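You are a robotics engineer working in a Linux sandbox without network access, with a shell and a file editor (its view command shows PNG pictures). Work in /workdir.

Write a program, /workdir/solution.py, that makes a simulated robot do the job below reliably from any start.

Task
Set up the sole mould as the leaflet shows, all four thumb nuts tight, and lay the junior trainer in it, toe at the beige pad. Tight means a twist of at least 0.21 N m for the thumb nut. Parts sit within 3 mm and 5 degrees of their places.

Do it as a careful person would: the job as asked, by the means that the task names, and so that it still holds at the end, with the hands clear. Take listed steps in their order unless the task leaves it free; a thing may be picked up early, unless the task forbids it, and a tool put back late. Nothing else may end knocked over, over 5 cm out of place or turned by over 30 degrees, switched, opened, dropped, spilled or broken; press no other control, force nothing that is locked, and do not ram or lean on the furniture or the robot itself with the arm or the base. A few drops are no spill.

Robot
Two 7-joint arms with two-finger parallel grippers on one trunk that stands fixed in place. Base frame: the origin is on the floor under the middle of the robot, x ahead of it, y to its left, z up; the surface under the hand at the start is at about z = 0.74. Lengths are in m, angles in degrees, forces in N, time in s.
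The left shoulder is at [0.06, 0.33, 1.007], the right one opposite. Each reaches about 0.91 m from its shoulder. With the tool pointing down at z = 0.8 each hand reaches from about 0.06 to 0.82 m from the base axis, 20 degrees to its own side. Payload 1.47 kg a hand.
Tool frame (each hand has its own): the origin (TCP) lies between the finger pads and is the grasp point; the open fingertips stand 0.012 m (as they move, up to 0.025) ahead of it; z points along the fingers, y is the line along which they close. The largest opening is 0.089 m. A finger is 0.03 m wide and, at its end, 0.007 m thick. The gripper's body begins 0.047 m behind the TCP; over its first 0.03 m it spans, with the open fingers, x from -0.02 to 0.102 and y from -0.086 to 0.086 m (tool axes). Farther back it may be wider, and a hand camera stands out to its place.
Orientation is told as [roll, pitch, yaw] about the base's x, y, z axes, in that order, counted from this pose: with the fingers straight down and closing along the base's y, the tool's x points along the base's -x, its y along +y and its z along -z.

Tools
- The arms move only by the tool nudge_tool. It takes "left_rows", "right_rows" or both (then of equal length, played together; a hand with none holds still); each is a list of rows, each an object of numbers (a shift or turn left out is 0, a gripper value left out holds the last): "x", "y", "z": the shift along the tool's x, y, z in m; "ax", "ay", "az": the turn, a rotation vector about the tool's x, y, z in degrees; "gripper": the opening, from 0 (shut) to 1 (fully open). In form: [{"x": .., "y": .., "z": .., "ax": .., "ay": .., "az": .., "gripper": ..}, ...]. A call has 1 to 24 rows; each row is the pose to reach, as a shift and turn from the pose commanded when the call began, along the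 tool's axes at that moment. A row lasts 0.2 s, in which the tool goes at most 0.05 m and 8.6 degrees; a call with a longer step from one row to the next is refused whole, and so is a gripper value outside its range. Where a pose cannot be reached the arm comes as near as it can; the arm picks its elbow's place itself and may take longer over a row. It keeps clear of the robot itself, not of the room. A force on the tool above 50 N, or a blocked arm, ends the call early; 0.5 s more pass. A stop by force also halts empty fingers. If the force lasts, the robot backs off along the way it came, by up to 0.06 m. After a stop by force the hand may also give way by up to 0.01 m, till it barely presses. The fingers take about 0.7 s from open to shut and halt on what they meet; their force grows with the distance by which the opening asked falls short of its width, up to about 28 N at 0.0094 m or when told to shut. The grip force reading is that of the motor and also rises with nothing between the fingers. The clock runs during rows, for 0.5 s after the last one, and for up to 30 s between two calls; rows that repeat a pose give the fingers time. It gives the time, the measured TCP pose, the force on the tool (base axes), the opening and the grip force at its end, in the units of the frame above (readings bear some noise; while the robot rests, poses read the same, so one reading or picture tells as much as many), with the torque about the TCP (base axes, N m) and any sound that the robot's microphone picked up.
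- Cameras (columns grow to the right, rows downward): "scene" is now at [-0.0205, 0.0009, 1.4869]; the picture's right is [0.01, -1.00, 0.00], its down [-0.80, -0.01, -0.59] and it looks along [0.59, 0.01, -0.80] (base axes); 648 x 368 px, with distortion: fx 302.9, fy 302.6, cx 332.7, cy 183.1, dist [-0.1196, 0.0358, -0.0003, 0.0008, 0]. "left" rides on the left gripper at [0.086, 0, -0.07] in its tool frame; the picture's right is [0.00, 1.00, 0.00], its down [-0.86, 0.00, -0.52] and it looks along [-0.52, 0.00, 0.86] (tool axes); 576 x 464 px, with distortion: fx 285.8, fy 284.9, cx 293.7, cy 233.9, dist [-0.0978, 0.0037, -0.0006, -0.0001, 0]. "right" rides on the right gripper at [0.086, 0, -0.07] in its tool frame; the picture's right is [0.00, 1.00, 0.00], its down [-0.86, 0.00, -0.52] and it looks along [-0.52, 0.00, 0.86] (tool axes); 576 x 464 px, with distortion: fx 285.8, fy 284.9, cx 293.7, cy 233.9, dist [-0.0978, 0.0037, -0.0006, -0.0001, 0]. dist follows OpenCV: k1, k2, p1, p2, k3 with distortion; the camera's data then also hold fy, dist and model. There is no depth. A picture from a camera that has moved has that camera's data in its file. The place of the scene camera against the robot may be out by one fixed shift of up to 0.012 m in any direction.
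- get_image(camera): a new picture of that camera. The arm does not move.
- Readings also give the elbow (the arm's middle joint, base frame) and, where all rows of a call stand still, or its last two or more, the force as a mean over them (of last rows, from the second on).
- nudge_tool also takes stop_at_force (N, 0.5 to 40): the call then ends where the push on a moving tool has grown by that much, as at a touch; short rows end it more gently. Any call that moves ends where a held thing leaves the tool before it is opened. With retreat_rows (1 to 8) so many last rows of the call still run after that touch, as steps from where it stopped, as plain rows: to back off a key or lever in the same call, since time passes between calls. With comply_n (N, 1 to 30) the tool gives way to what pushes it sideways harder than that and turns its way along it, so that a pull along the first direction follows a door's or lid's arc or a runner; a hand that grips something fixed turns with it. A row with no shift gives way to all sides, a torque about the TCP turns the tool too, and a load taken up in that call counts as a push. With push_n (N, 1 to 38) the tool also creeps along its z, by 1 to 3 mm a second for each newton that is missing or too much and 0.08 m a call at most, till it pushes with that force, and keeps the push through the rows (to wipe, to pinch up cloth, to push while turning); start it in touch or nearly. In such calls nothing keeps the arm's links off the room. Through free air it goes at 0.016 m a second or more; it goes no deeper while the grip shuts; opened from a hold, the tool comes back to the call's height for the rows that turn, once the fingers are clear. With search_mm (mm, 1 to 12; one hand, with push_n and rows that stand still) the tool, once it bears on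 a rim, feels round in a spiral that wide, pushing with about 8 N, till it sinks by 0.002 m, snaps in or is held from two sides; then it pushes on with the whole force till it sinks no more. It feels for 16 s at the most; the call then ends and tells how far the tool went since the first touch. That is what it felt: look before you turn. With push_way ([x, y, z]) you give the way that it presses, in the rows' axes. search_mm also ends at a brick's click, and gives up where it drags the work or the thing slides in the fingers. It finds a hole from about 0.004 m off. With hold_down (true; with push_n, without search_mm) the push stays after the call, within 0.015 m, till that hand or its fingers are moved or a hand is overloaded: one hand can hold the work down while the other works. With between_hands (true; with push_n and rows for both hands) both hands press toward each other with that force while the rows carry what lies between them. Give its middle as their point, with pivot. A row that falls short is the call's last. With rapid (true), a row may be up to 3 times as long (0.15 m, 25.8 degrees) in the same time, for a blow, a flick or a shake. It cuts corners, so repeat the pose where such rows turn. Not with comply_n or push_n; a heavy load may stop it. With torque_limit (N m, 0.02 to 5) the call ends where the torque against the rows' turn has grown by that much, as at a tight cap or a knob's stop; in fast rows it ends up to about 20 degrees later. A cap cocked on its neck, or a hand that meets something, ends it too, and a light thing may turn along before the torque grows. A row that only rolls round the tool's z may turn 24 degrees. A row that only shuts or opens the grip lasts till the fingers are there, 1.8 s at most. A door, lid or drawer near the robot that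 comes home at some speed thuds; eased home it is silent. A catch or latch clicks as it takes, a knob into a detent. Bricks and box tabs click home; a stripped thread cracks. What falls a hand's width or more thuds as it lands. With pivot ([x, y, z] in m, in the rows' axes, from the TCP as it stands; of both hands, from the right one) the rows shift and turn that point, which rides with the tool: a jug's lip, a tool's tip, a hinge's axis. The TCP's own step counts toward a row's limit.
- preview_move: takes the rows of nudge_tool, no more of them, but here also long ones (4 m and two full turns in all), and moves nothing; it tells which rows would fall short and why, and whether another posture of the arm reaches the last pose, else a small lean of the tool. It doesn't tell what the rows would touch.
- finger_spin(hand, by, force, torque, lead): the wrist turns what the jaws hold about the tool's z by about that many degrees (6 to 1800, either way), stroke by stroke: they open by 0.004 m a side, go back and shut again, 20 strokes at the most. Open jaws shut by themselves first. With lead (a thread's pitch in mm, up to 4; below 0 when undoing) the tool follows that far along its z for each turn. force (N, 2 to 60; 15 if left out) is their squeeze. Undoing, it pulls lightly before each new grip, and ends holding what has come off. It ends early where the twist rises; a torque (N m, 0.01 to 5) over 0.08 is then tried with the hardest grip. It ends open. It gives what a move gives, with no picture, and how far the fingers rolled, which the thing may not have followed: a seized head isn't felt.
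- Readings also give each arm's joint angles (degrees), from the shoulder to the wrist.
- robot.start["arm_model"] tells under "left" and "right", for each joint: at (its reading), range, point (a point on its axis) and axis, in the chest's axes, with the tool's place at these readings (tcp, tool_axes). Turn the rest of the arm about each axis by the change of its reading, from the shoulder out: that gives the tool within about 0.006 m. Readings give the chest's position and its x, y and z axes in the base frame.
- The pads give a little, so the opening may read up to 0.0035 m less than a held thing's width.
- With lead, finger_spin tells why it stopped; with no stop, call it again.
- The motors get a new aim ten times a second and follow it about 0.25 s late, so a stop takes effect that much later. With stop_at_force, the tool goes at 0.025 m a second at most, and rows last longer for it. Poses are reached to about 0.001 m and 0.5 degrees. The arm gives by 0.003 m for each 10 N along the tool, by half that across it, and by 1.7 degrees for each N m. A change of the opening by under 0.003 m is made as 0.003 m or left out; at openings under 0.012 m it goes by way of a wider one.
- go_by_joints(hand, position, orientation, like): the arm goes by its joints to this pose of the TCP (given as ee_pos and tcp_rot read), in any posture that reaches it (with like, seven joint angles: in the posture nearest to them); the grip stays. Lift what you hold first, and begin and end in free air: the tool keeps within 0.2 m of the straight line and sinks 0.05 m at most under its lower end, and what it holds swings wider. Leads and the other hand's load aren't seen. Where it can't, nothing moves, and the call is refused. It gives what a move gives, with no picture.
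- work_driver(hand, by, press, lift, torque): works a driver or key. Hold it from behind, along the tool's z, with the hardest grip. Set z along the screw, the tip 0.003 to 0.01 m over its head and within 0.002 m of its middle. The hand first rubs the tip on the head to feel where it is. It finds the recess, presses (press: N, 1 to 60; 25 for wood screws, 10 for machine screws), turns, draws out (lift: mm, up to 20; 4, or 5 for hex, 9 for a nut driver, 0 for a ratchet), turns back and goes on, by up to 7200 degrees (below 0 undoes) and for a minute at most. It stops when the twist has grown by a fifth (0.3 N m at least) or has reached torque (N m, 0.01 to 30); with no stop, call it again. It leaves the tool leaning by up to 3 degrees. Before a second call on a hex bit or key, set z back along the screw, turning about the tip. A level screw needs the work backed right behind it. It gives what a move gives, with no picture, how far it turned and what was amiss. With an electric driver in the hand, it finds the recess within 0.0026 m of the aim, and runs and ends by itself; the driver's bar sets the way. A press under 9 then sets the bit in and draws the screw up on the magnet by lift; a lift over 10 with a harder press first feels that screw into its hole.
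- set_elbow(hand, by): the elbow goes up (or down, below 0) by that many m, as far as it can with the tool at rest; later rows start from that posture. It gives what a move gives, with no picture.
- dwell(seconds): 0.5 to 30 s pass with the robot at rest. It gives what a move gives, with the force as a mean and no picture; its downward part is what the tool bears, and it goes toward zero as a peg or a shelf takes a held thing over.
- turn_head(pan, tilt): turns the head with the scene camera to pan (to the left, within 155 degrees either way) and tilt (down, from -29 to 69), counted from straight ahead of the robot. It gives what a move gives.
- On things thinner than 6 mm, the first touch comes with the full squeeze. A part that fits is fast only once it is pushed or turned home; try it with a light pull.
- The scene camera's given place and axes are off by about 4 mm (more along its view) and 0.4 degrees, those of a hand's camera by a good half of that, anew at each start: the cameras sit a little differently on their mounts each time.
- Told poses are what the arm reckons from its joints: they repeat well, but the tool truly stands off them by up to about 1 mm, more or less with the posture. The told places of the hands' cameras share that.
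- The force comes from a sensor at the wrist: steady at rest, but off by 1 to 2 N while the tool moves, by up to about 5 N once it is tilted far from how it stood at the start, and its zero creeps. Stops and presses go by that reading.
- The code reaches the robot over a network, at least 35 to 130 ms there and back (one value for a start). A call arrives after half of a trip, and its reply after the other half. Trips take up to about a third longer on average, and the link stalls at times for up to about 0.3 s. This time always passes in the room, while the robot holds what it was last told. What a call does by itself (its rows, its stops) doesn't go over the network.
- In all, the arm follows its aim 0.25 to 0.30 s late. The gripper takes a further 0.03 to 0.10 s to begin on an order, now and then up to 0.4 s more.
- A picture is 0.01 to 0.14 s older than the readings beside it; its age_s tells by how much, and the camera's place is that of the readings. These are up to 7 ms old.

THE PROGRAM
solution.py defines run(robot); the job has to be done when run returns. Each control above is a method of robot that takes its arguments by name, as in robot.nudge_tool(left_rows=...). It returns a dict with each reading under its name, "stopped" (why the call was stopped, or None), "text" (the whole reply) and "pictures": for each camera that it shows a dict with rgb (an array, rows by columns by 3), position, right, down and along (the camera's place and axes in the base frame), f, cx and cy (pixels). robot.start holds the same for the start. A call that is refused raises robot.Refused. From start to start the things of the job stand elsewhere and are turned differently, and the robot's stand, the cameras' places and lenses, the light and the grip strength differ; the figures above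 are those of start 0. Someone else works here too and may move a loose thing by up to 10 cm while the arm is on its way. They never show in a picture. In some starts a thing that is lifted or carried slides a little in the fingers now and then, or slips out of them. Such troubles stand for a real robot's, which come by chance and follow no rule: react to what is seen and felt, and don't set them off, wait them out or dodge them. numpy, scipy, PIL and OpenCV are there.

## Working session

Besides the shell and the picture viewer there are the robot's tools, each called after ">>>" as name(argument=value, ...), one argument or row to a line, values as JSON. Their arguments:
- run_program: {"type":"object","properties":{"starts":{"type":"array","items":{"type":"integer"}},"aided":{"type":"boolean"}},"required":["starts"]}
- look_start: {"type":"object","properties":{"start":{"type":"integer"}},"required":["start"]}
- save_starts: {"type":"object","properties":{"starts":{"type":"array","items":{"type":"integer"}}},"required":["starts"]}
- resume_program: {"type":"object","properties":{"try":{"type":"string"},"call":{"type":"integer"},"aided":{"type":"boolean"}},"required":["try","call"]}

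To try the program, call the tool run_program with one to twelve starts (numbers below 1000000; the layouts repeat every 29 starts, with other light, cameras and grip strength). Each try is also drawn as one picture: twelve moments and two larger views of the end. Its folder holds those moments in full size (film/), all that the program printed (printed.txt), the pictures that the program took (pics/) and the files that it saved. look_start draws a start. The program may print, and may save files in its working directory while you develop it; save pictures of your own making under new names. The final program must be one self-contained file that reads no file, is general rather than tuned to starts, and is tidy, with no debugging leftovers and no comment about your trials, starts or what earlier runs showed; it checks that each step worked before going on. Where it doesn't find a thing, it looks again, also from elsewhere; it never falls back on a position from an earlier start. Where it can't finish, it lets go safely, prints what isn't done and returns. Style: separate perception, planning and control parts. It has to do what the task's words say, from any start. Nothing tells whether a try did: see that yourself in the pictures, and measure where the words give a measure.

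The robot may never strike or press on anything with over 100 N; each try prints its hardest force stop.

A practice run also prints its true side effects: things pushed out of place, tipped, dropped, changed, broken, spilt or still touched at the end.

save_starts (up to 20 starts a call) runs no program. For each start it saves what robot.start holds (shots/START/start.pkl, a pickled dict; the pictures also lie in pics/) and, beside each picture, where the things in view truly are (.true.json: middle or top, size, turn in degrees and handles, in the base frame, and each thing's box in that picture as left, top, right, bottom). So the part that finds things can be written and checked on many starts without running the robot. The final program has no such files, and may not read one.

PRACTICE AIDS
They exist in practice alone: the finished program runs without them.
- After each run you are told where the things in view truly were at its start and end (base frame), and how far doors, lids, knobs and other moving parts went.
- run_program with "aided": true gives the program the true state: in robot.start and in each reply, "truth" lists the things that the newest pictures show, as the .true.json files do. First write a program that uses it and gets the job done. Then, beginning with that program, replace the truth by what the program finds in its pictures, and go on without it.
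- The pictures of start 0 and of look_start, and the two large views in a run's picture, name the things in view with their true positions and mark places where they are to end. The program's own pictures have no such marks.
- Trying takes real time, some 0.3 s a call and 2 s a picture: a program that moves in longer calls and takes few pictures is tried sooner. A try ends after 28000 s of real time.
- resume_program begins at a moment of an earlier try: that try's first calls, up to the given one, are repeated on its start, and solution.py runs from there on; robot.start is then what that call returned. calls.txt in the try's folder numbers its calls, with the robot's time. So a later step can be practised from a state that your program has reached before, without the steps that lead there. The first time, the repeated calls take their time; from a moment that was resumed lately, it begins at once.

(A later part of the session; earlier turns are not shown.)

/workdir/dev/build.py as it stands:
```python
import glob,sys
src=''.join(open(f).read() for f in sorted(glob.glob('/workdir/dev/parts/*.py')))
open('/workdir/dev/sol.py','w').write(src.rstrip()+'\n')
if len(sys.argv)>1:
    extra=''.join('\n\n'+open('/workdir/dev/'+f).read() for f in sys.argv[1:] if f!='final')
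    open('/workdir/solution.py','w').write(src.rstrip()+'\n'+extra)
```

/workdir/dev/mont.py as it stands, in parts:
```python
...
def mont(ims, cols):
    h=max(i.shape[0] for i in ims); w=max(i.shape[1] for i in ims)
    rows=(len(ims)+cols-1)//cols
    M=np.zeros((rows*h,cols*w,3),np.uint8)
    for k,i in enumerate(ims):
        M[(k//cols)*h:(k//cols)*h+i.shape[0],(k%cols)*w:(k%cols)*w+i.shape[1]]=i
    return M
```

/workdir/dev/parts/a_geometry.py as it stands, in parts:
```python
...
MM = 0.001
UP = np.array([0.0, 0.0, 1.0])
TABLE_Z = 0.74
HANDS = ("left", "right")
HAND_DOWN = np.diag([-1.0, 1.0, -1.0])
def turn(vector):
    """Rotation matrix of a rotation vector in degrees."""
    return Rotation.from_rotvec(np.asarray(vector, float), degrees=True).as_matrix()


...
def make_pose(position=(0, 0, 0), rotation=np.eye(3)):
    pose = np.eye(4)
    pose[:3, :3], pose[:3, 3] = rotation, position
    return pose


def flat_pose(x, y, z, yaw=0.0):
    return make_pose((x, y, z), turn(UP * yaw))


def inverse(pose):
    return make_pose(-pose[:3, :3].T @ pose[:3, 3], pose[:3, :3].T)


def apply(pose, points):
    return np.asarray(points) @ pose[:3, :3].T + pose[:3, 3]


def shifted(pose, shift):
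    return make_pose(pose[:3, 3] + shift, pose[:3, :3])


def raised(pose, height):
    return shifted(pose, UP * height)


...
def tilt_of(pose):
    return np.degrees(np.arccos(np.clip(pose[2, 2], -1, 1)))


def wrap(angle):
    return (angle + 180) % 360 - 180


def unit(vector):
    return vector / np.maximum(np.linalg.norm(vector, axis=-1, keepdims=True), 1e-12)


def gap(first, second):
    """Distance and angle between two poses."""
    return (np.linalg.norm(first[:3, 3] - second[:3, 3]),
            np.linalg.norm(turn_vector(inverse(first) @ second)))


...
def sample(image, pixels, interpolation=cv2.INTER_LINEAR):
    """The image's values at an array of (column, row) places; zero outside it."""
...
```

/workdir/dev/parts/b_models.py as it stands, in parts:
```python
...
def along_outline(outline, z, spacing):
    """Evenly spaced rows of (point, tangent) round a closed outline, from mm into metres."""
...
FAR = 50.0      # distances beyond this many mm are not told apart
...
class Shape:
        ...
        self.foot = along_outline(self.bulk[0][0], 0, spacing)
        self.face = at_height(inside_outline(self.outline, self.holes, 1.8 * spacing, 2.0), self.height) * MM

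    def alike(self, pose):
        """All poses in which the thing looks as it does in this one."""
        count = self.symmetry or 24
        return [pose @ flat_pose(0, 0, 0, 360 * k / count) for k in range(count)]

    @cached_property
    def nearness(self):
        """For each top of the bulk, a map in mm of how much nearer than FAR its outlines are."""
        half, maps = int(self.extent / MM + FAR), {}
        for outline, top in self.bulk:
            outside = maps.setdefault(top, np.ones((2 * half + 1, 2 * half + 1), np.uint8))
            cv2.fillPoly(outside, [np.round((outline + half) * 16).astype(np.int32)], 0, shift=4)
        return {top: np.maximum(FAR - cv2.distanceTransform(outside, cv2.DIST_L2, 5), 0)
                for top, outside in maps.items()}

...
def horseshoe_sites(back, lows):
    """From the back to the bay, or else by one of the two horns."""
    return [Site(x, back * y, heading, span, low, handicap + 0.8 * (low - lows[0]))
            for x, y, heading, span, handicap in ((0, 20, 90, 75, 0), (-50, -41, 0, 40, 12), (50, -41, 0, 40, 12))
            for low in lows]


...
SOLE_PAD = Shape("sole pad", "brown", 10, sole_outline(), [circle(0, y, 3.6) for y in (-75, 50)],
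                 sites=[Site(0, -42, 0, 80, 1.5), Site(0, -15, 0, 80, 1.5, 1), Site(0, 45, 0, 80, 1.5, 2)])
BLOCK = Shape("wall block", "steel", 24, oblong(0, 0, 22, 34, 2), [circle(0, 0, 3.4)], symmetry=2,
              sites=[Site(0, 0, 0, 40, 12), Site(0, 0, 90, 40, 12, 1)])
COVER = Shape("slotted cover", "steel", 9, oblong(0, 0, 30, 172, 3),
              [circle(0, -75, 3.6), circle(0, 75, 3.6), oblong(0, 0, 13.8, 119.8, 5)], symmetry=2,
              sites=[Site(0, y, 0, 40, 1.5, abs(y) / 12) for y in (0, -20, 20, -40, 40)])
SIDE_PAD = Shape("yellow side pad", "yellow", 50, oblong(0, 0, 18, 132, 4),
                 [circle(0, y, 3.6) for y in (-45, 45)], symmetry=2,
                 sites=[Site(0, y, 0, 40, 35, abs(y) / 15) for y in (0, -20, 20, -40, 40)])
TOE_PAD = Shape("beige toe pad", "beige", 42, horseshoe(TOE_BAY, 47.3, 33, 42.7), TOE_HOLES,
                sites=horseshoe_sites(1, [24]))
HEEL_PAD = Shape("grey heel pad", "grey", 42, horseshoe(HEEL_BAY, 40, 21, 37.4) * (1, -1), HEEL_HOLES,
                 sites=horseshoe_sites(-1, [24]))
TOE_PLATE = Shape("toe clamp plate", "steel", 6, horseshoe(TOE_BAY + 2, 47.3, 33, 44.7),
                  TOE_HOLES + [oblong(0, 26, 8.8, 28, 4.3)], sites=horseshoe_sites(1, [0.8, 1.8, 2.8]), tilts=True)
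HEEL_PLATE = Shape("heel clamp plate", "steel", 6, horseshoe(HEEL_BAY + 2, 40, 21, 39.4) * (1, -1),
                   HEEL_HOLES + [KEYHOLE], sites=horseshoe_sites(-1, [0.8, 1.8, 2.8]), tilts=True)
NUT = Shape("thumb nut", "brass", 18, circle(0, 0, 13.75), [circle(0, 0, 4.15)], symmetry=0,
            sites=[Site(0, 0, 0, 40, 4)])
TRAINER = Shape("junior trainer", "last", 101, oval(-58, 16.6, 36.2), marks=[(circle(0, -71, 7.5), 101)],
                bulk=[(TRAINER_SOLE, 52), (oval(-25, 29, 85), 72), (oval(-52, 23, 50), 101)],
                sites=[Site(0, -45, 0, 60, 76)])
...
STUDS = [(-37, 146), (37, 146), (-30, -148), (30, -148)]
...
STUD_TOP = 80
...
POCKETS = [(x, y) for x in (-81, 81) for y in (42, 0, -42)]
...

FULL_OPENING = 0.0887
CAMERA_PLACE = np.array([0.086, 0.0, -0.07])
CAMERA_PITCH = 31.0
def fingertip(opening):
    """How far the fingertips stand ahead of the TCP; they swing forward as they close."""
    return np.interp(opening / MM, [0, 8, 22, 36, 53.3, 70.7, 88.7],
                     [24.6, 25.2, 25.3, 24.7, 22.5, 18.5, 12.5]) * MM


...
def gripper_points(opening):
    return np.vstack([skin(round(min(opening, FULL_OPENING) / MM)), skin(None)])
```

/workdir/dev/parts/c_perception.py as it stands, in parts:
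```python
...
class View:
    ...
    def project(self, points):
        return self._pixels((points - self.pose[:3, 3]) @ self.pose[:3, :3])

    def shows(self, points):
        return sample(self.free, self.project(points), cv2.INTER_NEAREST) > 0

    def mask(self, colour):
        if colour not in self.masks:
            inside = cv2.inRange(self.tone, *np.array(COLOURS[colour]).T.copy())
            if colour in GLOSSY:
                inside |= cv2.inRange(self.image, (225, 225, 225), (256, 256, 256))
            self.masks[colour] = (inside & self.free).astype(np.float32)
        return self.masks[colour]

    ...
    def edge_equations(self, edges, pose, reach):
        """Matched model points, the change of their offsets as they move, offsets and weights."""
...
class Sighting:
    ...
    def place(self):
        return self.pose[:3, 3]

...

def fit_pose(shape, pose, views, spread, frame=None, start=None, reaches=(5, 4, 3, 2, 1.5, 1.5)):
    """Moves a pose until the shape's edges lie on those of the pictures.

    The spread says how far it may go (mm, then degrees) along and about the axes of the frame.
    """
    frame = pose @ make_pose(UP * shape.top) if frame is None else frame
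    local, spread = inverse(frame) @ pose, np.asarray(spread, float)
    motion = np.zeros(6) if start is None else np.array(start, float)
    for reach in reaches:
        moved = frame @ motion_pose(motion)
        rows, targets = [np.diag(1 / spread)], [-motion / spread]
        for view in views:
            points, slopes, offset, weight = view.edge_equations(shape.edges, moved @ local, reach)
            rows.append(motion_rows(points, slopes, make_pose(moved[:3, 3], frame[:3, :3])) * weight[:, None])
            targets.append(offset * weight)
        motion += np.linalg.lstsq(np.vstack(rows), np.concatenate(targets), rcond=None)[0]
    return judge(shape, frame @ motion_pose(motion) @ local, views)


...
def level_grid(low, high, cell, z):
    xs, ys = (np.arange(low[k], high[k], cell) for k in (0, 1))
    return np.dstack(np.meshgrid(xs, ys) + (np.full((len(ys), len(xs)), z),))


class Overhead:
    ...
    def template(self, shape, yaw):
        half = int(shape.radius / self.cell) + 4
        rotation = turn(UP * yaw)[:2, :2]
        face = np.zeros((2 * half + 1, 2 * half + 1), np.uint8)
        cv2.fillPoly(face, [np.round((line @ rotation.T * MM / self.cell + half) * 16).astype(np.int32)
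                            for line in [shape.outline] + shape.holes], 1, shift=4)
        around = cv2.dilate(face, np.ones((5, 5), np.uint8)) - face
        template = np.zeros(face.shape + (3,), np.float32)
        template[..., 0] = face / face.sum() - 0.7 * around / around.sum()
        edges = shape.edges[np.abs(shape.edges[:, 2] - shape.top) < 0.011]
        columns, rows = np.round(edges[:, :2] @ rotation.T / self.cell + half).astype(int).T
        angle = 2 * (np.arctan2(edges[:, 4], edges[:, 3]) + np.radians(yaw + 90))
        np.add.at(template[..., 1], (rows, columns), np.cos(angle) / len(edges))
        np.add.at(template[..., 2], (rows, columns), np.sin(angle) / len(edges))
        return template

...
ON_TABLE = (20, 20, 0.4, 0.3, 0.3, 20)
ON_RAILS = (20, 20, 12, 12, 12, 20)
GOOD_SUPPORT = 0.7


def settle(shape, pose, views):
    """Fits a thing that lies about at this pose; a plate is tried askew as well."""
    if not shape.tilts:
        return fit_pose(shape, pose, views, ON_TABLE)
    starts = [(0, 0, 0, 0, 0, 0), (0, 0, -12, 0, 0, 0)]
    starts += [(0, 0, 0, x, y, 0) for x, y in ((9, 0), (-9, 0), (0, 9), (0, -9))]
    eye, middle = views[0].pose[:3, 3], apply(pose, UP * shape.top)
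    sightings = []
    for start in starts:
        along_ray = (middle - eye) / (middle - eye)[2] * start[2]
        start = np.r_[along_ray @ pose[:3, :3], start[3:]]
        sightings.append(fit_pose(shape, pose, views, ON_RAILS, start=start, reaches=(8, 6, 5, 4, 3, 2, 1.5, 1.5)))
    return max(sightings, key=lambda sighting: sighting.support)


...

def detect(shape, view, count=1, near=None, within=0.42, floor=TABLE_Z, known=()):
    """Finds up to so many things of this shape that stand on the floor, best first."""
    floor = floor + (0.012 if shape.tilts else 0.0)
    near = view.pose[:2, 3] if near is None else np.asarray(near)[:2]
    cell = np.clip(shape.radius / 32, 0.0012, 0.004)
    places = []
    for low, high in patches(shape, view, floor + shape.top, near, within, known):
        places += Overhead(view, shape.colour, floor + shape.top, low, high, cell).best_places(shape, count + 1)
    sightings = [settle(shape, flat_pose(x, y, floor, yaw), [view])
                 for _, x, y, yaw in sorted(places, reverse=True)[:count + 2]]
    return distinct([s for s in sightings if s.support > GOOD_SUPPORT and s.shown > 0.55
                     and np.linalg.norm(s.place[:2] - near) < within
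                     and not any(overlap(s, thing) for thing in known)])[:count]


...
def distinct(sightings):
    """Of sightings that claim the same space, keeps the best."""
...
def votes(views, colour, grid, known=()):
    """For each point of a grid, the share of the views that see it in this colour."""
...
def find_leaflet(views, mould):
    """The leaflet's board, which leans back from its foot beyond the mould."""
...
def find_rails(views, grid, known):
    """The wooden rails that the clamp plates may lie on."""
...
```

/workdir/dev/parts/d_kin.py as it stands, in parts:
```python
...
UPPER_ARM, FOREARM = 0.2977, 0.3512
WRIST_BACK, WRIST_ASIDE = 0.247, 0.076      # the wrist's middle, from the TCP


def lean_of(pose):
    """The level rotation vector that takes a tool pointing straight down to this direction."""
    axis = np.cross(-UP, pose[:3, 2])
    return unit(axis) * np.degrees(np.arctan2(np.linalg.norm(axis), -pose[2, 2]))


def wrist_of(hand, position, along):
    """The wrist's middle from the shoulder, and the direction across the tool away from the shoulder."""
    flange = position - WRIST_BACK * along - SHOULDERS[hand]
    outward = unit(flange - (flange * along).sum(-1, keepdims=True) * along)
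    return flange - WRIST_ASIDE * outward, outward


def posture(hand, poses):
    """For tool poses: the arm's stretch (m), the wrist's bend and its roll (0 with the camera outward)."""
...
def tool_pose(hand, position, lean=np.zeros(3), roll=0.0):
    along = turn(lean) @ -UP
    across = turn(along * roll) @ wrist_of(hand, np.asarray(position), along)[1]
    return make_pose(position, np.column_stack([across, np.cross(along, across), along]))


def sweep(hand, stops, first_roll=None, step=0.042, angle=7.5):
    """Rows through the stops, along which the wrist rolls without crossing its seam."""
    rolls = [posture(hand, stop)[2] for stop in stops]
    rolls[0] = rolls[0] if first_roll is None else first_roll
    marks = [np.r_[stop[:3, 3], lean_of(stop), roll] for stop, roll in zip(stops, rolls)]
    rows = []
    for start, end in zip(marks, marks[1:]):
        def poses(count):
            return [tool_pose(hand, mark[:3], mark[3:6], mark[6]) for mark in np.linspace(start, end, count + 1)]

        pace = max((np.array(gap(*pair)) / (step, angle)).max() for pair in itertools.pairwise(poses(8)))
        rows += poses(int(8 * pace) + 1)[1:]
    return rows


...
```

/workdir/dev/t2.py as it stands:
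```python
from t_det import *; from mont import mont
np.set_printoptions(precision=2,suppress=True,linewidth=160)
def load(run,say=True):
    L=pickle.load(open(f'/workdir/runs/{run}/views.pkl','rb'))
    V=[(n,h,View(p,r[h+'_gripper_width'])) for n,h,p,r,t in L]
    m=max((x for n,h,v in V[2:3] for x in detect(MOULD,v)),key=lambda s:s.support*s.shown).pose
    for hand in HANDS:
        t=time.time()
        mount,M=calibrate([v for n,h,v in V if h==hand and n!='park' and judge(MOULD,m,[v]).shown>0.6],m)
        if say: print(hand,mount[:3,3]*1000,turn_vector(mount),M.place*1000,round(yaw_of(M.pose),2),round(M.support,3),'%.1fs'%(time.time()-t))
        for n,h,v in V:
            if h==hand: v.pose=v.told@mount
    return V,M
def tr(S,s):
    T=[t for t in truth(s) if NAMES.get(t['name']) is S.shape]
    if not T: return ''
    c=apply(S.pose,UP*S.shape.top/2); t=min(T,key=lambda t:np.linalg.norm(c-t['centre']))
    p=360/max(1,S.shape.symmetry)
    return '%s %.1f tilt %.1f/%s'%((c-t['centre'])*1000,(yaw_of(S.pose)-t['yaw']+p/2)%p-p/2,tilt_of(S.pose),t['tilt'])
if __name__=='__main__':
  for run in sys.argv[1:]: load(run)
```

View /workdir/tmp/a.png

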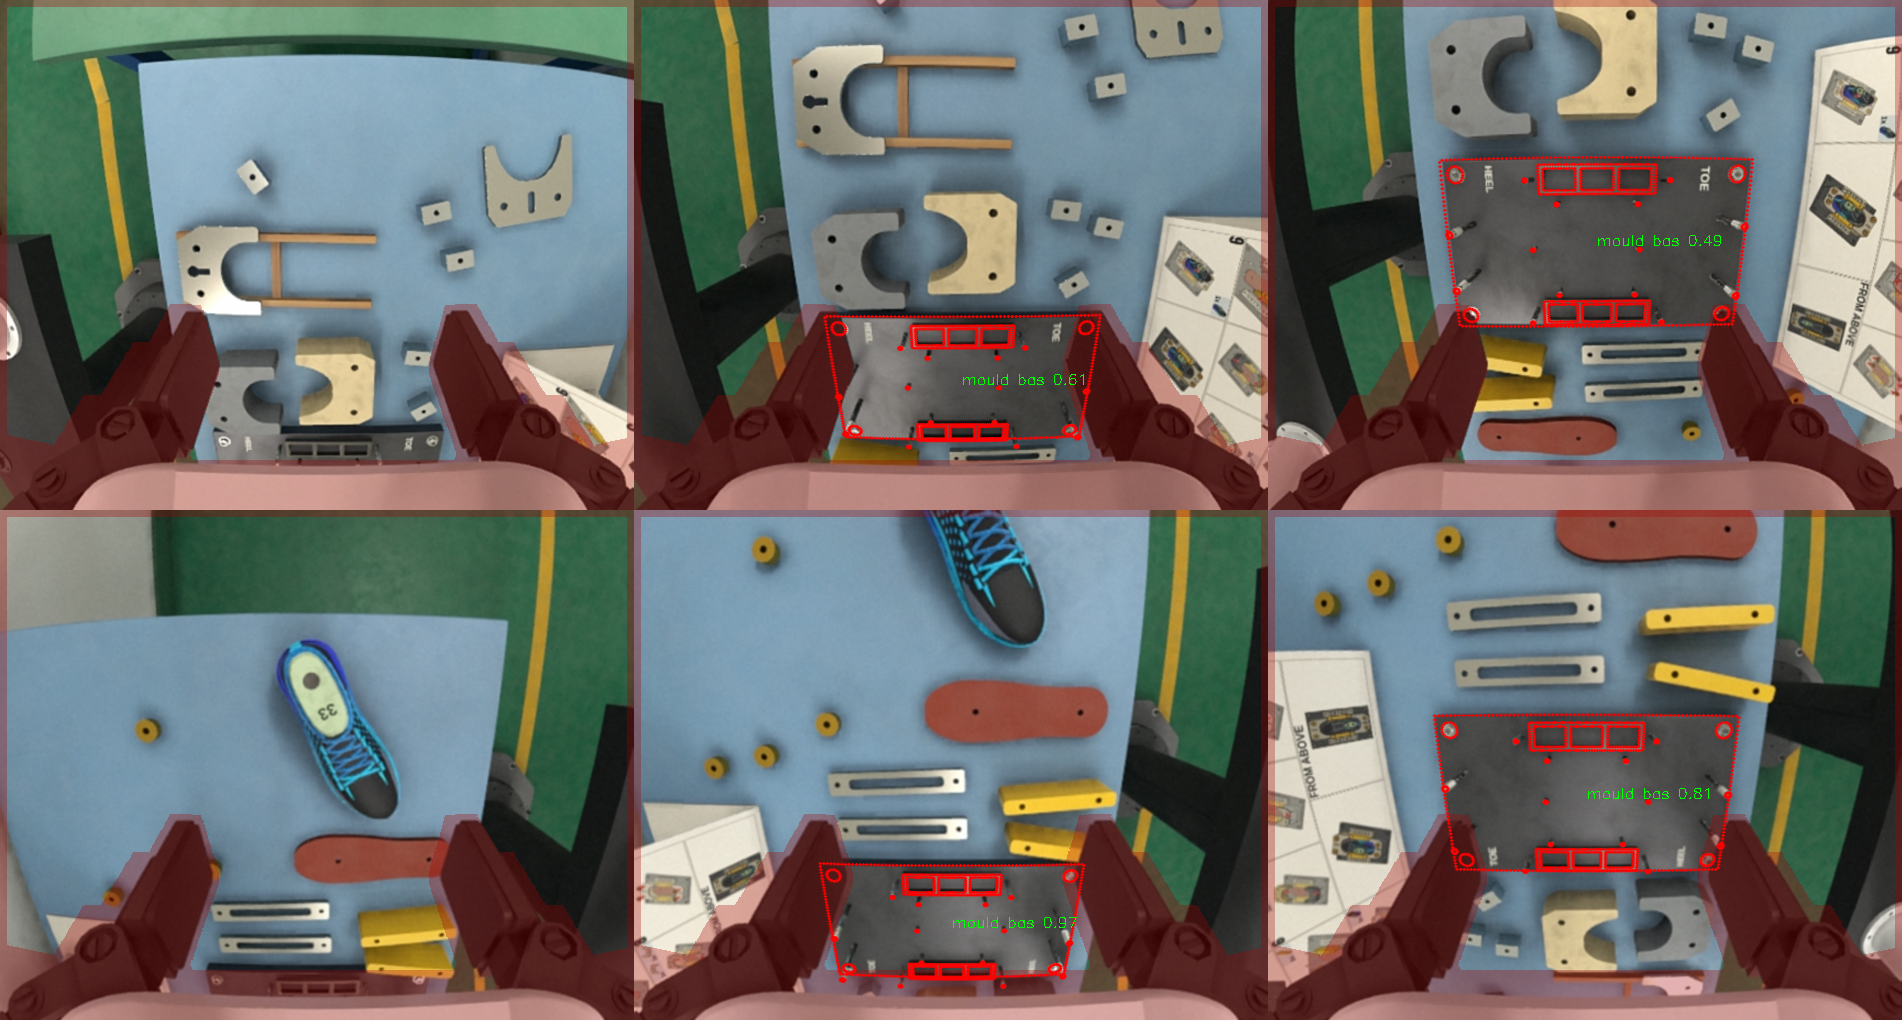

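```bash
cd /workdir/dev && python3 - <<'E'
p='/workdir/dev/parts/b_models.py'
s=open(p).read()
s=s.replace('''FULL_OPENING = 0.0887
''','''NUT_DOWN = 64           # a tight nut's underside
THREAD_START = 73       # where a nut rests before it is turned
THREAD_PITCH = 1.25 * MM


@dataclass(eq=False)
class Seat:
    """Where a thing belongs in the mould's frame, and how far above that its guides begin."""
    shape: Shape
    pose: np.ndarray
    entry: float = 0.0


def seats(shape, places, z, guide_top):
    return [Seat(shape, flat_pose(x * MM, y * MM, z * MM), (guide_top - z) * MM) for x, y in places]


MOULD_STEPS = [
    seats(SOLE_PAD, [(0, 0)], 16, 26),
    seats(BLOCK, POCKETS, 16, 26),
    seats(COVER, [(-81, 0), (81, 0)], 40, 52),
    seats(SIDE_PAD, [(-54, 0), (54, 0)], 16, 33),
    seats(TOE_PAD, [(0, 121)], 16, STUD_TOP), seats(HEEL_PAD, [(0, -121)], 16, STUD_TOP),
    seats(TOE_PLATE, [(0, 121)], 58, STUD_TOP), seats(HEEL_PLATE, [(0, -121)], 58, STUD_TOP),
]
NUT_SEATS = seats(NUT, STUDS, THREAD_START, STUD_TOP)
TRAINER_SEATS = seats(TRAINER, [(0, 0)], 26, 66)
STOCK = {SOLE_PAD: 1, SIDE_PAD: 2, NUT: 4, TRAINER: 1, TOE_PAD: 1, HEEL_PAD: 1,
         TOE_PLATE: 1, HEEL_PLATE: 1, COVER: 2, BLOCK: 6}

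FULL_OPENING = 0.0887
''')
s=s.replace('(-50, -41, 0, 40, 12), (50, -41, 0, 40, 12)','(-50, -44, 0, 40, 12), (50, -44, 0, 40, 12)')
s=s.replace('''    @cached_property
    def nearness''','''    def lower_edges(self, eye):
        """Of a small convex thing, the part of its lower rim that faces an eye in its own frame."""
        outward = np.cross(self.foot[:, 3:], UP)
        facing = (unit(eye - self.foot[:, :3]) * outward).sum(1) > 0.25
        return self.foot[facing & (self.extent < 0.03)]

    @cached_property
    def nearness''')
open(p,'w').write(s)

p='/workdir/dev/parts/c_perception.py'
s=open(p).read()
s=s.replace('''def fit_pose(shape, pose, views, spread, frame=None, start=None, reaches=(5, 4, 3, 2, 1.5, 1.5)):''',
'''def fit_pose(shape, pose, views, spread, frame=None, start=None, reaches=(5, 4, 3, 2, 1.5, 1.5), aloft=False):''')
s=s.replace('''            points, slopes, offset, weight = view.edge_equations(shape.edges, moved @ local, reach)
''','''            edges = shape.edges
            if aloft:
                edges = np.vstack([edges, shape.lower_edges(apply(inverse(moved @ local), view.pose[:3, 3]))])
            points, slopes, offset, weight = view.edge_equations(edges, moved @ local, reach)
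''')
s=s.replace('within=0.42, floor=TABLE_Z, known=()):','within=0.42, floor=TABLE_Z, known=(), least=GOOD_SUPPORT):')
s=s.replace('if s.support > GOOD_SUPPORT and s.shown > 0.55','if s.support > least and s.shown > 0.55')
s=s.replace('GOOD_SUPPORT = 0.7\n','GOOD_SUPPORT = 0.7\nSURE_SUPPORT = 0.9\nWIDE_REACHES = (9, 7, 5, 4, 3, 2, 1.5, 1.5)\n')
s=s.replace('reaches=(8, 6, 5, 4, 3, 2, 1.5, 1.5)','reaches=WIDE_REACHES')
s=s.rstrip()+'''


def best_fit(fits):
    """The first of the fits that is sure, or else the best of them."""
    tried = []
    for fit in fits:
        tried.append(fit)
        if fit.support > SURE_SUPPORT:
            break
    return max(tried, key=lambda fit: fit.support)


def find_held(shape, expected, tool, view):
    """The pose of a thing between the fingers, where it may have slid or swung along the pads."""
    pads = tool @ make_pose((0, 0, 0.018))
    slides = itertools.product((0, 5, -5), (0, 5, -5, 10), (0, 7, -7, 15, -15, 25, -25))
    starts = sorted(((x, 0, z, 0, swing, 0) for x, z, swing in slides), key=np.linalg.norm)
    return best_fit(fit_pose(shape, expected, [view], (5, 0.8, 5, 0.8, 10, 1.5), pads, start, WIDE_REACHES, aloft=True)
                    for start in starts)


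def find_near(shape, expected, view, rise):
    """The pose of a thing that was let go at this pose, and may have stayed higher up or askew."""
    starts = [(0, 0, 0, 0, 0, 0), (0, 0, rise / MM, 0, 0, 0)]
    starts += [(0, 0, rise / MM / 2, x, y, 0) for x, y in ((0, 0), (8, 0), (-8, 0), (0, 8), (0, -8))]
    return best_fit(fit_pose(shape, expected, [view], spread, start=start, reaches=WIDE_REACHES)
                    for spread, some in (((2, 2, 1, 0.5, 0.5, 3), starts[:1]), ((5, 5, 8, 8, 8, 8), starts))
                    for start in some)


class Scene:
    """What is known of the table and of the things on it."""

    def __init__(self, views, moulds):
        self.moulds = {hand: mould.pose for hand, mould in moulds.items()}     # as each hand measures it
        mould = moulds[HANDS[0]]
        self.fixtures = [mould] + find_leaflet(views, mould)
        self.loose, self.fitted = [], {}
        self.take_in(views)
        self.grid = level_grid((0.3, -0.7), (1.0, 0.7), 0.004, TABLE_Z)
        self.rails = find_rails(views, self.grid, self.things)
        self.table = votes(views, "table", self.grid) > 0.3
        for thing in self.loose:
            self.table |= thing.room(self.grid) < 6

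    @property
    def things(self):
        return self.fixtures + self.loose + list(self.fitted.values())

    def obstacles(self, without=None):
        return [thing for thing in self.things + self.rails if thing is not without]

    def missing(self, shape):
        return STOCK[shape] - sum(thing.shape is shape for thing in self.things)

    def take_in(self, views, near=None, within=0.42):
        """Looks in the pictures for whatever is not accounted for."""
        for shape in STOCK:
            found, count = [], self.missing(shape)
            for view in views:
                if sum(s.support > SURE_SUPPORT and s.shown > 0.9 for s in found) < count:
                    found = distinct(found + detect(shape, view, count, near, within, known=self.things))
            self.loose += found[:count]

    def check_up(self, view, target):
        """Brings the loose things round the target up to date, and forgets those that have gone."""
        for thing in list(self.loose):
            shape = thing.shape
            face = apply(thing.pose, shape.face)
            if np.linalg.norm(thing.place - target.place) > 0.12 + shape.extent or view.shows(face).mean() < 0.5:
                continue
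            askew = shape.tilts or tilt_of(thing.pose) > 2
            fit = fit_pose(shape, thing.pose, [view], ON_RAILS if askew else ON_TABLE, reaches=WIDE_REACHES)
            if thing is target and fit.support < SURE_SUPPORT:
                others = [other for other in self.things if other is not thing]
                fit = best_fit([fit] + detect(shape, view, 1, thing.place, 0.125, known=others))
            bare = sample(view.mask("table"), view.project(face))[view.shows(face)].mean()
            if fit.support > (GOOD_SUPPORT if thing is target else SURE_SUPPORT):
                thing.pose = fit.pose
            elif thing is target or bare > 0.4:
                self.loose.remove(thing)


'''
open(p,'w').write(s)

p='/workdir/dev/parts/d_kin.py'
s=open(p).read()
i=s.index('def sweep')
s=s[:i]+'''def within_reach(hand, pose):
    """The pose, drawn level toward the shoulder as far as the arm needs."""
    wrist = wrist_of(hand, pose[:3, 3], pose[:3, 2])[0]
    excess = np.linalg.norm(wrist[:2]) - np.sqrt((REACH + 0.003) ** 2 - wrist[2] ** 2)
    return shifted(pose, -unit(wrist * (1, 1, 0)) * max(excess, 0))


def sweep(hand, stops, roll, step=0.042, angle=7.5):
    """Rows through the stops, along which the wrist goes on from this roll without crossing its seam."""
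    marks = []
    for before, stop in zip(stops[:1] + stops, stops):
        plain = posture(hand, stop)[2]
        roll = roll + wrap(plain - roll) if gap(before, stop)[1] < 15 else plain
        marks.append(np.r_[stop[:3, 3], lean_of(stop), roll])
    rows = []
    for start, end in itertools.pairwise(marks):
        def poses(count):
            return [tool_pose(hand, mark[:3], mark[3:6], mark[6]) for mark in np.linspace(start, end, count + 1)]

        pace = max((np.array(gap(*pair)) / (step, angle)).max() for pair in itertools.pairwise(poses(6)))
        rows += [within_reach(hand, pose) for pose in poses(int(6 * pace) + 1)[1:]]
    return rows


def camera_above(x, y, height, heading):
    """A tool pose in which the free part of the picture looks straight down on (x, y)."""
    rotation = turn(UP * heading) @ turn((0, -15, 0)) @ np.diag([1.0, -1.0, -1.0])
    return make_pose(np.array([x, y, TABLE_Z + height]) - rotation @ CAMERA_PLACE, rotation)


def camera_toward(hand, point, distance, roll, lean):
    """A tool pose with the point amid the free part of the picture; a lean lifts the camera's side."""
    rotation = tool_pose(hand, point, roll=roll)[:3, :3] @ turn((0, lean, 0))
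    sight = CAMERA_PLACE + distance * turn((0, -15, 0)) @ UP
    return make_pose(point - rotation @ sight, rotation)


'''
s=s.replace('''WRIST_BACK, WRIST_ASIDE = 0.247, 0.076      # the wrist's middle, from the TCP
''','''WRIST_BACK, WRIST_ASIDE = 0.247, 0.076      # the wrist's middle, from the TCP
REACH = 0.641                               # of the wrist's middle, from the shoulder
''')
open(p,'w').write(s)
E
cat > parts/e_planner.py <<'E'
LEANS = (0, 8, -8, 16, -16, 24, -24, 32, -32, 40, -40, 48, -48, 55, -55)
HOVER = 0.007           # above the guides, where a thing is lined up
LIFT = 0.04             # straight up from where it lay
LEAST_ROOM = 1.4
RELEASE = 0.006         # the fingers open by this much to let go


@dataclass(eq=False)
class Grip:
    pose: np.ndarray        # of the tool, in the thing's frame
    width: float
    lean: float
    cost: float


@cache
def grips(shape):
    """All ways to hold a shape: at each site, either way round, leaning about the line of closing."""
    outline = along_outline(shape.bulk[-1][0], 0, 0.5)[:, :3]
    pad = np.array([(x, 0, z) for x in range(-15, 16) for z in range(-39, 1)]) * MM
    found = []
    for site, side, lean in itertools.product(shape.sites, (-90, 90), LEANS):
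        frame = flat_pose(site.x * MM, site.y * MM, site.low * MM, site.heading + side)
        rotation = turn((0, lean, 0)) @ HAND_DOWN
        along, _, height = rotation @ pad.T
        depth = shape.top - site.low * MM
        touching = along[height - height.min() <= depth]
        x, y, _ = apply(inverse(frame), outline).T
        between = y[(np.abs(x) <= np.ptp(touching) / 2) & (np.abs(y) <= site.span * MM / 2)]
        tip = np.array([-(touching.min() + touching.max()) / 2, (between.min() + between.max()) / 2, -height.min()])
        pose = frame @ make_pose(tip - rotation[:, 2] * fingertip(np.ptp(between)), rotation)
        found.append(Grip(pose, np.ptp(between), lean, site.handicap + (lean / 30) ** 2 * (1 + 0.01 / depth)))
    return found


def strain(hand, poses, rise):
    """How awkward tool poses are, with the way straight up from them; infinite if out of reach."""
    stretch, bend, roll = posture(hand, poses)
    stretch = np.maximum(stretch, posture(hand, make_pose(UP * rise) @ poses)[0])
    cost = 0.8 * (roll / 160) ** 4 + 25 * np.maximum(stretch - 0.625, 0)
    return np.where((stretch < REACH) & (bend > 12) & (np.abs(roll) < 160), cost, np.inf)


def room_for(points, obstacles):
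    """The least room (mm) between the points and the table or any obstacle."""
    least = min(FAR, 3 * (points[:, 2].min() - TABLE_Z) / MM)
    low, high = points.min(0), points.max(0)
    for thing in obstacles:
        reach = thing.shape.extent + FAR * MM
        top = thing.place[2] + thing.shape.top + 0.07 + reach * np.linalg.norm(thing.pose[2, :2])
        if low[2] < top and (low[:2] - reach < thing.place[:2]).all() and (thing.place[:2] < high[:2] + reach).all():
            least = min(least, thing.room(points[points[:, 2] < top]).min())
    return least


def crowding(room):
    return 0.5 * max(4.5 - room, 0) if room >= LEAST_ROOM else np.inf


def take_room(scene, thing, tool, width):
    """The cost of reaching down to a thing among its neighbours, and the best opening for it."""
    shut = room_for(apply(tool, gripper_points(width)), scene.obstacles(without=thing))
    choices = []
    for extra, handicap in ((0.015, 0.0), (0.010, 0.3), (0.007, 0.6)):
        opening = min(width + extra, FULL_OPENING)
        room = min(shut, room_for(apply(tool, gripper_points(opening)), scene.obstacles()))
        choices.append((crowding(room) + handicap, opening))
        if room >= min(shut, 4.5):
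            break
    return min(choices)


def put_room(scene, thing, tool, width):
    """The cost of letting go with the tool at this pose."""
    return crowding(min(room_for(apply(tool, gripper_points(opening)), scene.obstacles(without=thing))
                        for opening in (width, width + RELEASE)))


def cheapest(costs, extra_cost):
    """The index with the least sum of its cost and its extra cost, which is worked out sparingly."""
    best = np.inf, None
    for index in np.argsort(costs):
        if costs[index] >= best[0]:
            break
        best = min(best, (costs[index] + extra_cost(index), index), key=lambda pair: pair[0])
    return best


@dataclass(eq=False)
class Plan:
    """How one hand takes a thing to a seat."""
    hand: str
    thing: Sighting
    grip: Grip
    pick: np.ndarray        # the tool's pose as it takes the thing
    opening: float
    seat: Seat
    goal: np.ndarray        # the thing's pose in the seat
    cost: float


def plan_grip(scene, hand, thing, grip, goals, begin):
    """The best plan with this one grip, or None."""
    picks = np.array(thing.shape.alike(thing.pose)) @ grip.pose
    costs = strain(hand, picks, LIFT) + np.abs(posture(hand, picks)[2] - begin) / 400
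    pick_cost, pick = cheapest(costs, lambda k: take_room(scene, thing, picks[k], grip.width)[0])
    if pick is None:
        return None
    puts = np.array([goal for _, goal in goals]) @ grip.pose
    costs = strain(hand, puts, goals[0][0].entry + HOVER)
    costs += np.abs(posture(hand, puts)[2] - posture(hand, picks[pick])[2]) / 400
    put_cost, put = cheapest(costs, lambda k: put_room(scene, thing, puts[k], grip.width))
    if put is None:
        return None
    opening = take_room(scene, thing, picks[pick], grip.width)[1]
    return Plan(hand, thing, grip, picks[pick], opening, *goals[put], grip.cost + pick_cost + put_cost)


def plan_direct(scene, things, seats, rolls, barred=()):
    """The best way to take one of the things to one of the seats; rolls holds the hands on offer."""
    shape = seats[0].shape
    tools = np.array([grip.pose for grip in grips(shape)])[:, None]
    choices, bounds, plans = [], [], {}
    for hand in rolls:
        goals = [(seat, goal) for seat in seats for goal in shape.alike(scene.moulds[hand] @ seat.pose)]
        put = strain(hand, np.array([goal for _, goal in goals]) @ tools, seats[0].entry + HOVER).min(1)
        for thing in things:
            pick = strain(hand, np.array(shape.alike(thing.pose)) @ tools, LIFT).min(1)
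            for grip, cost in zip(grips(shape), pick + put):
                if (hand, thing, grip) not in barred:
                    choices.append((hand, thing, grip, goals, rolls[hand]))
                    bounds.append(grip.cost + cost)

    def surplus(index):
        plans[index] = plan_grip(scene, *choices[index])
        return plans[index].cost - bounds[index] if plans[index] else np.inf

    return plans.get(cheapest(bounds, surplus)[1])


def free_spots(scene, thing, near):
    """Places on the table with room for the thing however it is turned, the best first."""
    cell = scene.grid[0, 1, 0] - scene.grid[0, 0, 0]
    free = scene.table.copy()
    for other in scene.obstacles(without=thing):
        free &= other.room(scene.grid) > 2
    free = cv2.copyMakeBorder(free.astype(np.uint8), 1, 1, 1, 1, cv2.BORDER_CONSTANT)
    spare = cv2.distanceTransform(free, cv2.DIST_L2, 5)[1:-1, 1:-1] * cell - thing.shape.extent
    cost = np.linalg.norm(scene.grid[..., :2] - near[:2], axis=2) + 5 * np.maximum(0.03 - spare, 0)
    cost[spare < 0] = np.inf
    while np.isfinite(cost).any():
        spot = scene.grid[np.unravel_index(cost.argmin(), cost.shape)]
        yield spot
        cost[np.linalg.norm(scene.grid - spot, axis=2) < 0.06] = np.inf


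def table_seat(scene, shape, spot, yaw):
    return Seat(shape, inverse(scene.moulds[HANDS[0]]) @ flat_pose(*spot, yaw))


def plan_relay(scene, thing, seats, rolls, barred=()):
    """A plan that lays the thing on the table so that it can be taken to a seat from there."""
    shape, lies = thing.shape, thing.pose
    yaws = np.arange(0, 360 / (shape.symmetry or 360), 30)
    for spot in itertools.islice(free_spots(scene, thing, scene.fixtures[0].place - (0.06, 0, 0)), 8):
        plans = []
        for yaw in yaws:
            first = plan_direct(scene, [thing], [table_seat(scene, shape, spot, yaw)], rolls, barred)
            thing.pose = flat_pose(*spot, yaw)
            onward = first and plan_direct(scene, [thing], seats, rolls)
            thing.pose = lies
            if onward:
                first.cost = 0.6 * first.cost + onward.cost + 3
                plans.append(first)
        if plans:
            return min(plans, key=lambda plan: plan.cost)
    return None


def plan_transfer(scene, seats, rolls, barred):
    """The next move toward filling the seats: straight there, or by way of the table if that is better."""
    things = [thing for thing in scene.loose if thing.shape is seats[0].shape]
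    plans = [plan_direct(scene, things, seats, rolls, barred)]
    if not plans[0] or plans[0].cost > 9:
        plans += [plan_relay(scene, thing, seats, rolls, barred) for thing in things]
    return min(filter(None, plans), key=lambda plan: plan.cost, default=None)


def route(hand, start, goal, roll, points, obstacles):
    """Rows from start to goal that rise as far as the points on the tool need to pass over everything."""
    for z in np.arange(min(start[2, 3], goal[2, 3]), TABLE_Z + 0.36, 0.012):
        over = [within_reach(hand, raised(pose, max(z - pose[2, 3], 0))) for pose in (start, goal)]
        if all(room_for(apply(row, points), obstacles) > 36 for row in over + sweep(hand, over, roll)):
            break
    return sweep(hand, [start, over[0], over[0], over[1], over[1], goal], roll)


@dataclass
class Strokes:
    """How a hand turns a nut: its grip, the heading at which a stroke begins, and the stroke's length."""
    hand: str
    grip: Grip
    heading: float
    length: float


def plan_strokes(scene, seat):
    """The hand and lean that turn the nut in this seat in the longest strokes."""
    headings, plans = np.arange(360, -360, -15), []
    for hand, grip in itertools.product(HANDS, grips(NUT)[:len(LEANS)]):
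        tools = np.array([scene.moulds[hand] @ seat.pose @ flat_pose(0, 0, 0, yaw) @ grip.pose for yaw in headings])
        free = np.isfinite(strain(hand, tools, 0.02)) & (np.abs(posture(hand, tools)[2]) < 145)
        if abs(grip.lean) > 40 or free.sum() < 10:
            continue
        for k in np.nonzero(free[:24])[0]:
            low = raised(tools[k], (NUT_DOWN - THREAD_START) * MM)
            free[k::24] = np.isfinite(put_room(scene, scene.fitted[seat], low, grip.width + 0.004))
        for first in range(24):
            length = min(30 * ((np.argmin(np.r_[free[first:], False]) - 1) // 2), 270)
            if length >= 60:
                plans.append((grip.cost + 240 / length, Strokes(hand, grip, headings[first], length)))
    return min(plans, key=lambda pair: pair[0], default=(0, None))[1]


E
python3 build.py && cat > t4.py <<'E'
from t2 import *
for run in sys.argv[1:]:
    s=int(run.split('start')[1]); V,M=load(run); t=time.time()
    sv=[v for n,h,v in V if n=='survey']
    sc=Scene(sv,{'left':M,'right':M}); print('scene %.1fs'%(time.time()-t),{sh.name:sc.missing(sh) for sh in STOCK if sc.missing(sh)})
    for x in sc.loose: print('   ',x.shape.name,'%.2f %.2f'%(x.support,x.shown),tr(x,s))
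    for f in sc.fixtures[1:]: print('leaflet',apply(inverse(M.pose)@f.pose,[0,-.16,0])*1000,np.ptp(f.shape.outline,axis=0))
    pickle.dump(sc,open(f'/workdir/tmp/scene{s}.pkl','wb'))
    im=np.zeros(sc.table.shape+(3,),np.uint8); im[sc.table]=(120,80,40)
    for o in sc.obstacles(): im[o.room(sc.grid)<1]=(0,128,255) if o.shape.name=='rail' else (200,200,200)
    ims=globals().setdefault('ims',[]); ims.append(cv2.resize(im.transpose(1,0,2)[::-1,::-1],None,fx=2,fy=2,interpolation=0))
cv2.imwrite('/workdir/tmp/a.png',mont(ims,2))
E
sed -i 's/for x in detect(MOULD,v)),key/for x in detect(MOULD,v,least=.4)),key/' t2.py; python3 t4.py 007_start1 007_start9 007_start13 007_start20
```

```text
left [-1.56 -1.07  2.39] [0.04 0.09 0.16] [555.05  10.07 738.52] -89.81 0.781 2.2s
right [-2.16  1.03 -3.25] [-0.08 -0.15  0.09] [555.23   9.62 740.63] -90.03 0.86 2.2s
scene 13.1s {}
    sole pad 1.00 1.00 [ 1.28  0.68 -0.04] -0.1 tilt 0.0/0
    yellow side pad 1.00 1.00 [ 0.78  0.28 -0.02] 0.3 tilt 0.0/0
    yellow side pad 1.00 1.00 [ 0.81 -0.05 -0.01] -0.2 tilt 0.1/0
    thumb nut 1.00 1.00 
    thumb nut 1.00 1.00 
    thumb nut 1.00 1.00 
    thumb nut 1.00 1.00 
    junior trainer 0.93 1.00 [ 0.46 -0.03 -0.45] 0.2 tilt 0.1/0
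    beige toe pad 0.97 1.00 [1.06 1.92 0.09] -0.3 tilt 0.2/0
    grey heel pad 0.87 1.00 [ 0.24 -1.38 -0.36] 0.8 tilt 0.3/0
    toe clamp plate 0.97 1.00 [ 0.46  0.21 -1.15] 0.5 tilt 10.0/10
    heel clamp plate 0.94 0.91 [ 0.97 -0.06 -2.25] 0.3 tilt 10.4/10
    slotted cover 0.99 1.00 [-0.13  3.04  0.4 ] -0.1 tilt 0.1/0
    slotted cover 0.97 1.00 [-0.98  1.96  0.46] 0.1 tilt 0.1/0
    wall block 1.00 1.00 [0.21 2.02 0.02] -0.4 tilt 0.0/0
    wall block 1.00 1.00 [0.92 1.52 0.01] 1.0 tilt 0.1/0
    wall block 1.00 1.00 [-0.85 -0.16 -0.03] 0.4 tilt 0.0/0
    wall block 0.93 1.00 [-0.42  0.94 -0.  ] 0.1 tilt 0.0/0
    wall block 0.93 1.00 [-1.93  0.51  0.02] 0.1 tilt 0.0/0
    wall block 0.90 1.00 [0.44 1.27 0.02] -0.0 tilt 0.0/0
leaflet [ 42. 257.   0.] [336. 330.]
left [ 0.72 -2.12 -2.96] [ 0.15  0.01 -0.05] [604.77  58.8  739.63] -90.0 0.833 2.1s
right [ 2.56 -1.25 -5.1 ] [-0.09 -0.08 -0.36] [605.11  59.99 741.58] -90.02 0.787 2.1s
scene 9.0s {}
    sole pad 1.00 1.00 [-0.09 -0.1  -0.04] 0.2 tilt 0.1/0
    yellow side pad 1.00 1.00 [-0.36  1.16  0.11] 0.4 tilt 0.1/0
    yellow side pad 0.98 1.00 [0.13 0.32 0.1 ] -0.2 tilt 0.1/0
    thumb nut 0.97 1.00 
    thumb nut 0.97 1.00 
    thumb nut 0.97 1.00 
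    thumb nut 0.96 1.00 
    junior trainer 0.71 1.00 [ 0.01  1.83 -0.43] -0.3 tilt 0.1/0
    beige toe pad 1.00 1.00 [0.01 0.45 0.03] 0.2 tilt 0.1/0
    grey heel pad 0.98 1.00 [ 0.84 -0.87 -0.12] 0.0 tilt 0.1/0
    toe clamp plate 0.99 1.00 [ 0.02 -0.44 -1.15] 0.4 tilt 0.3/0
    heel clamp plate 1.00 0.99 [ 0.35 -0.36 -1.5 ] 0.6 tilt 0.5/0
    slotted cover 1.00 1.00 [-0.76 -0.34  0.43] 0.0 tilt 0.0/0
    slotted cover 1.00 1.00 [0.84 0.69 0.5 ] 0.4 tilt 0.0/0
    wall block 1.00 1.00 [ 0.05 -0.88  0.01] 0.4 tilt 0.0/0
    wall block 1.00 1.00 [-0.33 -1.31  0.02] 0.5 tilt 0.0/0
    wall block 1.00 1.00 [-0.11 -2.15  0.01] -0.1 tilt 0.0/0
    wall block 1.00 1.00 [-0.58 -1.13  0.01] 0.4 tilt 0.0/0
    wall block 1.00 1.00 [-0.73 -1.46  0.02] 0.3 tilt 0.0/0
    wall block 0.98 1.00 [ 0.53 -0.21  0.02] 0.5 tilt 0.0/0
leaflet [ 44. 245.  -0.] [356. 330.]
left [-0.85 -1.21 -6.69] [ 0.08 -0.04  0.11] [605.02  59.52 740.22] -90.01 0.873 2.1s
right [-1.77  0.9  -0.39] [-0.19  0.29 -0.09] [606.01  59.61 741.28] -89.96 0.842 2.1s
scene 8.4s {'junior trainer': 1}
    sole pad 1.00 1.00 [0.65 0.34 0.01] 0.3 tilt 0.0/0
    yellow side pad 1.00 1.00 [0.98 0.19 0.03] -0.0 tilt 0.0/0
    yellow side pad 1.00 1.00 [ 0.98 -0.51  0.08] 0.3 tilt 0.0/0
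    thumb nut 1.00 1.00 
    thumb nut 1.00 1.00 
    thumb nut 1.00 1.00 
    thumb nut 1.00 1.00 
    beige toe pad 1.00 1.00 [ 0.03 -0.28 -0.01] 0.1 tilt 0.0/0
    grey heel pad 1.00 1.00 [ 0.95 -0.28 -0.1 ] 0.4 tilt 0.0/0
    toe clamp plate 1.00 1.00 [-0.11  0.   -0.83] 0.5 tilt 0.1/0
    heel clamp plate 0.99 0.97 [ 0.41  0.05 -0.96] -0.2 tilt 0.8/0
    slotted cover 1.00 0.98 [-0.19 -0.46  0.46] 0.2 tilt 0.0/0
    slotted cover 1.00 0.95 [ 0.01 -0.5   0.46] 0.1 tilt 0.0/0
    wall block 1.00 1.00 [ 0.5  -0.05  0.01] 0.3 tilt 0.0/0
    wall block 1.00 1.00 [ 0.32  0.04 -0.01] -0.2 tilt 0.0/0
    wall block 1.00 1.00 [-0.67  0.38  0.02] 0.2 tilt 0.0/0
    wall block 1.00 1.00 [-0.25 -0.76 -0.01] 0.1 tilt 0.0/0
    wall block 1.00 1.00 [-0.23 -0.95 -0.  ] 0.2 tilt 0.0/0
    wall block 1.00 1.00 [-0.3  -0.23 -0.  ] -0.1 tilt 0.0/0
leaflet [-26. 265.   0.] [432. 330.]
left [-0.3  -0.59 -1.74] [0.05 0.12 0.05] [604.54   9.38 739.48] -89.83 0.804 2.2s
right [1.1  1.86 1.14] [-0.18  0.    0.15] [604.92   9.95 740.91] -90.03 0.832 2.0s
scene 12.4s {}
    sole pad 1.00 1.00 [0.18 0.27 0.  ] 0.0 tilt 0.0/0
    yellow side pad 1.00 1.00 [-0.37 -0.42  0.01] -0.1 tilt 0.1/0
    yellow side pad 1.00 0.95 [ 0.22 -0.13  0.03] 0.0 tilt 0.1/0
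    thumb nut 1.00 1.00 
    thumb nut 1.00 1.00 
    thumb nut 1.00 1.00 
    thumb nut 1.00 1.00 
    junior trainer 0.89 0.66 [-0.15  0.76 -0.5 ] -0.8 tilt 0.0/0
    beige toe pad 1.00 1.00 [-0.18  0.89  0.16] 0.5 tilt 0.2/0
    grey heel pad 0.96 0.95 [ 0.27 -0.61 -0.07] -0.4 tilt 0.1/0
    toe clamp plate 0.98 1.00 [-0.35  0.23  0.66] 0.7 tilt 0.5/0
    heel clamp plate 0.94 1.00 [-0.19 -0.73 -0.63] 0.5 tilt 0.1/0
    slotted cover 1.00 1.00 [ 0.29 -0.39  0.48] 0.4 tilt 0.0/0
    slotted cover 0.99 1.00 [0.58 0.49 0.49] 0.5 tilt 0.0/0
    wall block 1.00 1.00 [-0.89  0.17  0.03] -0.0 tilt 0.0/0
    wall block 0.98 1.00 [-1.5   1.3   0.01] 0.3 tilt 0.0/0
    wall block 0.97 1.00 [-0.67  0.74  0.01] -0.3 tilt 0.0/0
    wall block 0.95 1.00 [-1.59  0.31  0.03] -0.7 tilt 0.0/0
    wall block 0.91 1.00 [-0.55  0.53 -0.  ] 0.0 tilt 0.0/0
    wall block 0.86 1.00 [0.07 0.02 0.02] -0.2 tilt 0.0/0
leaflet [  0. 265.   0.] [436. 330.]
```

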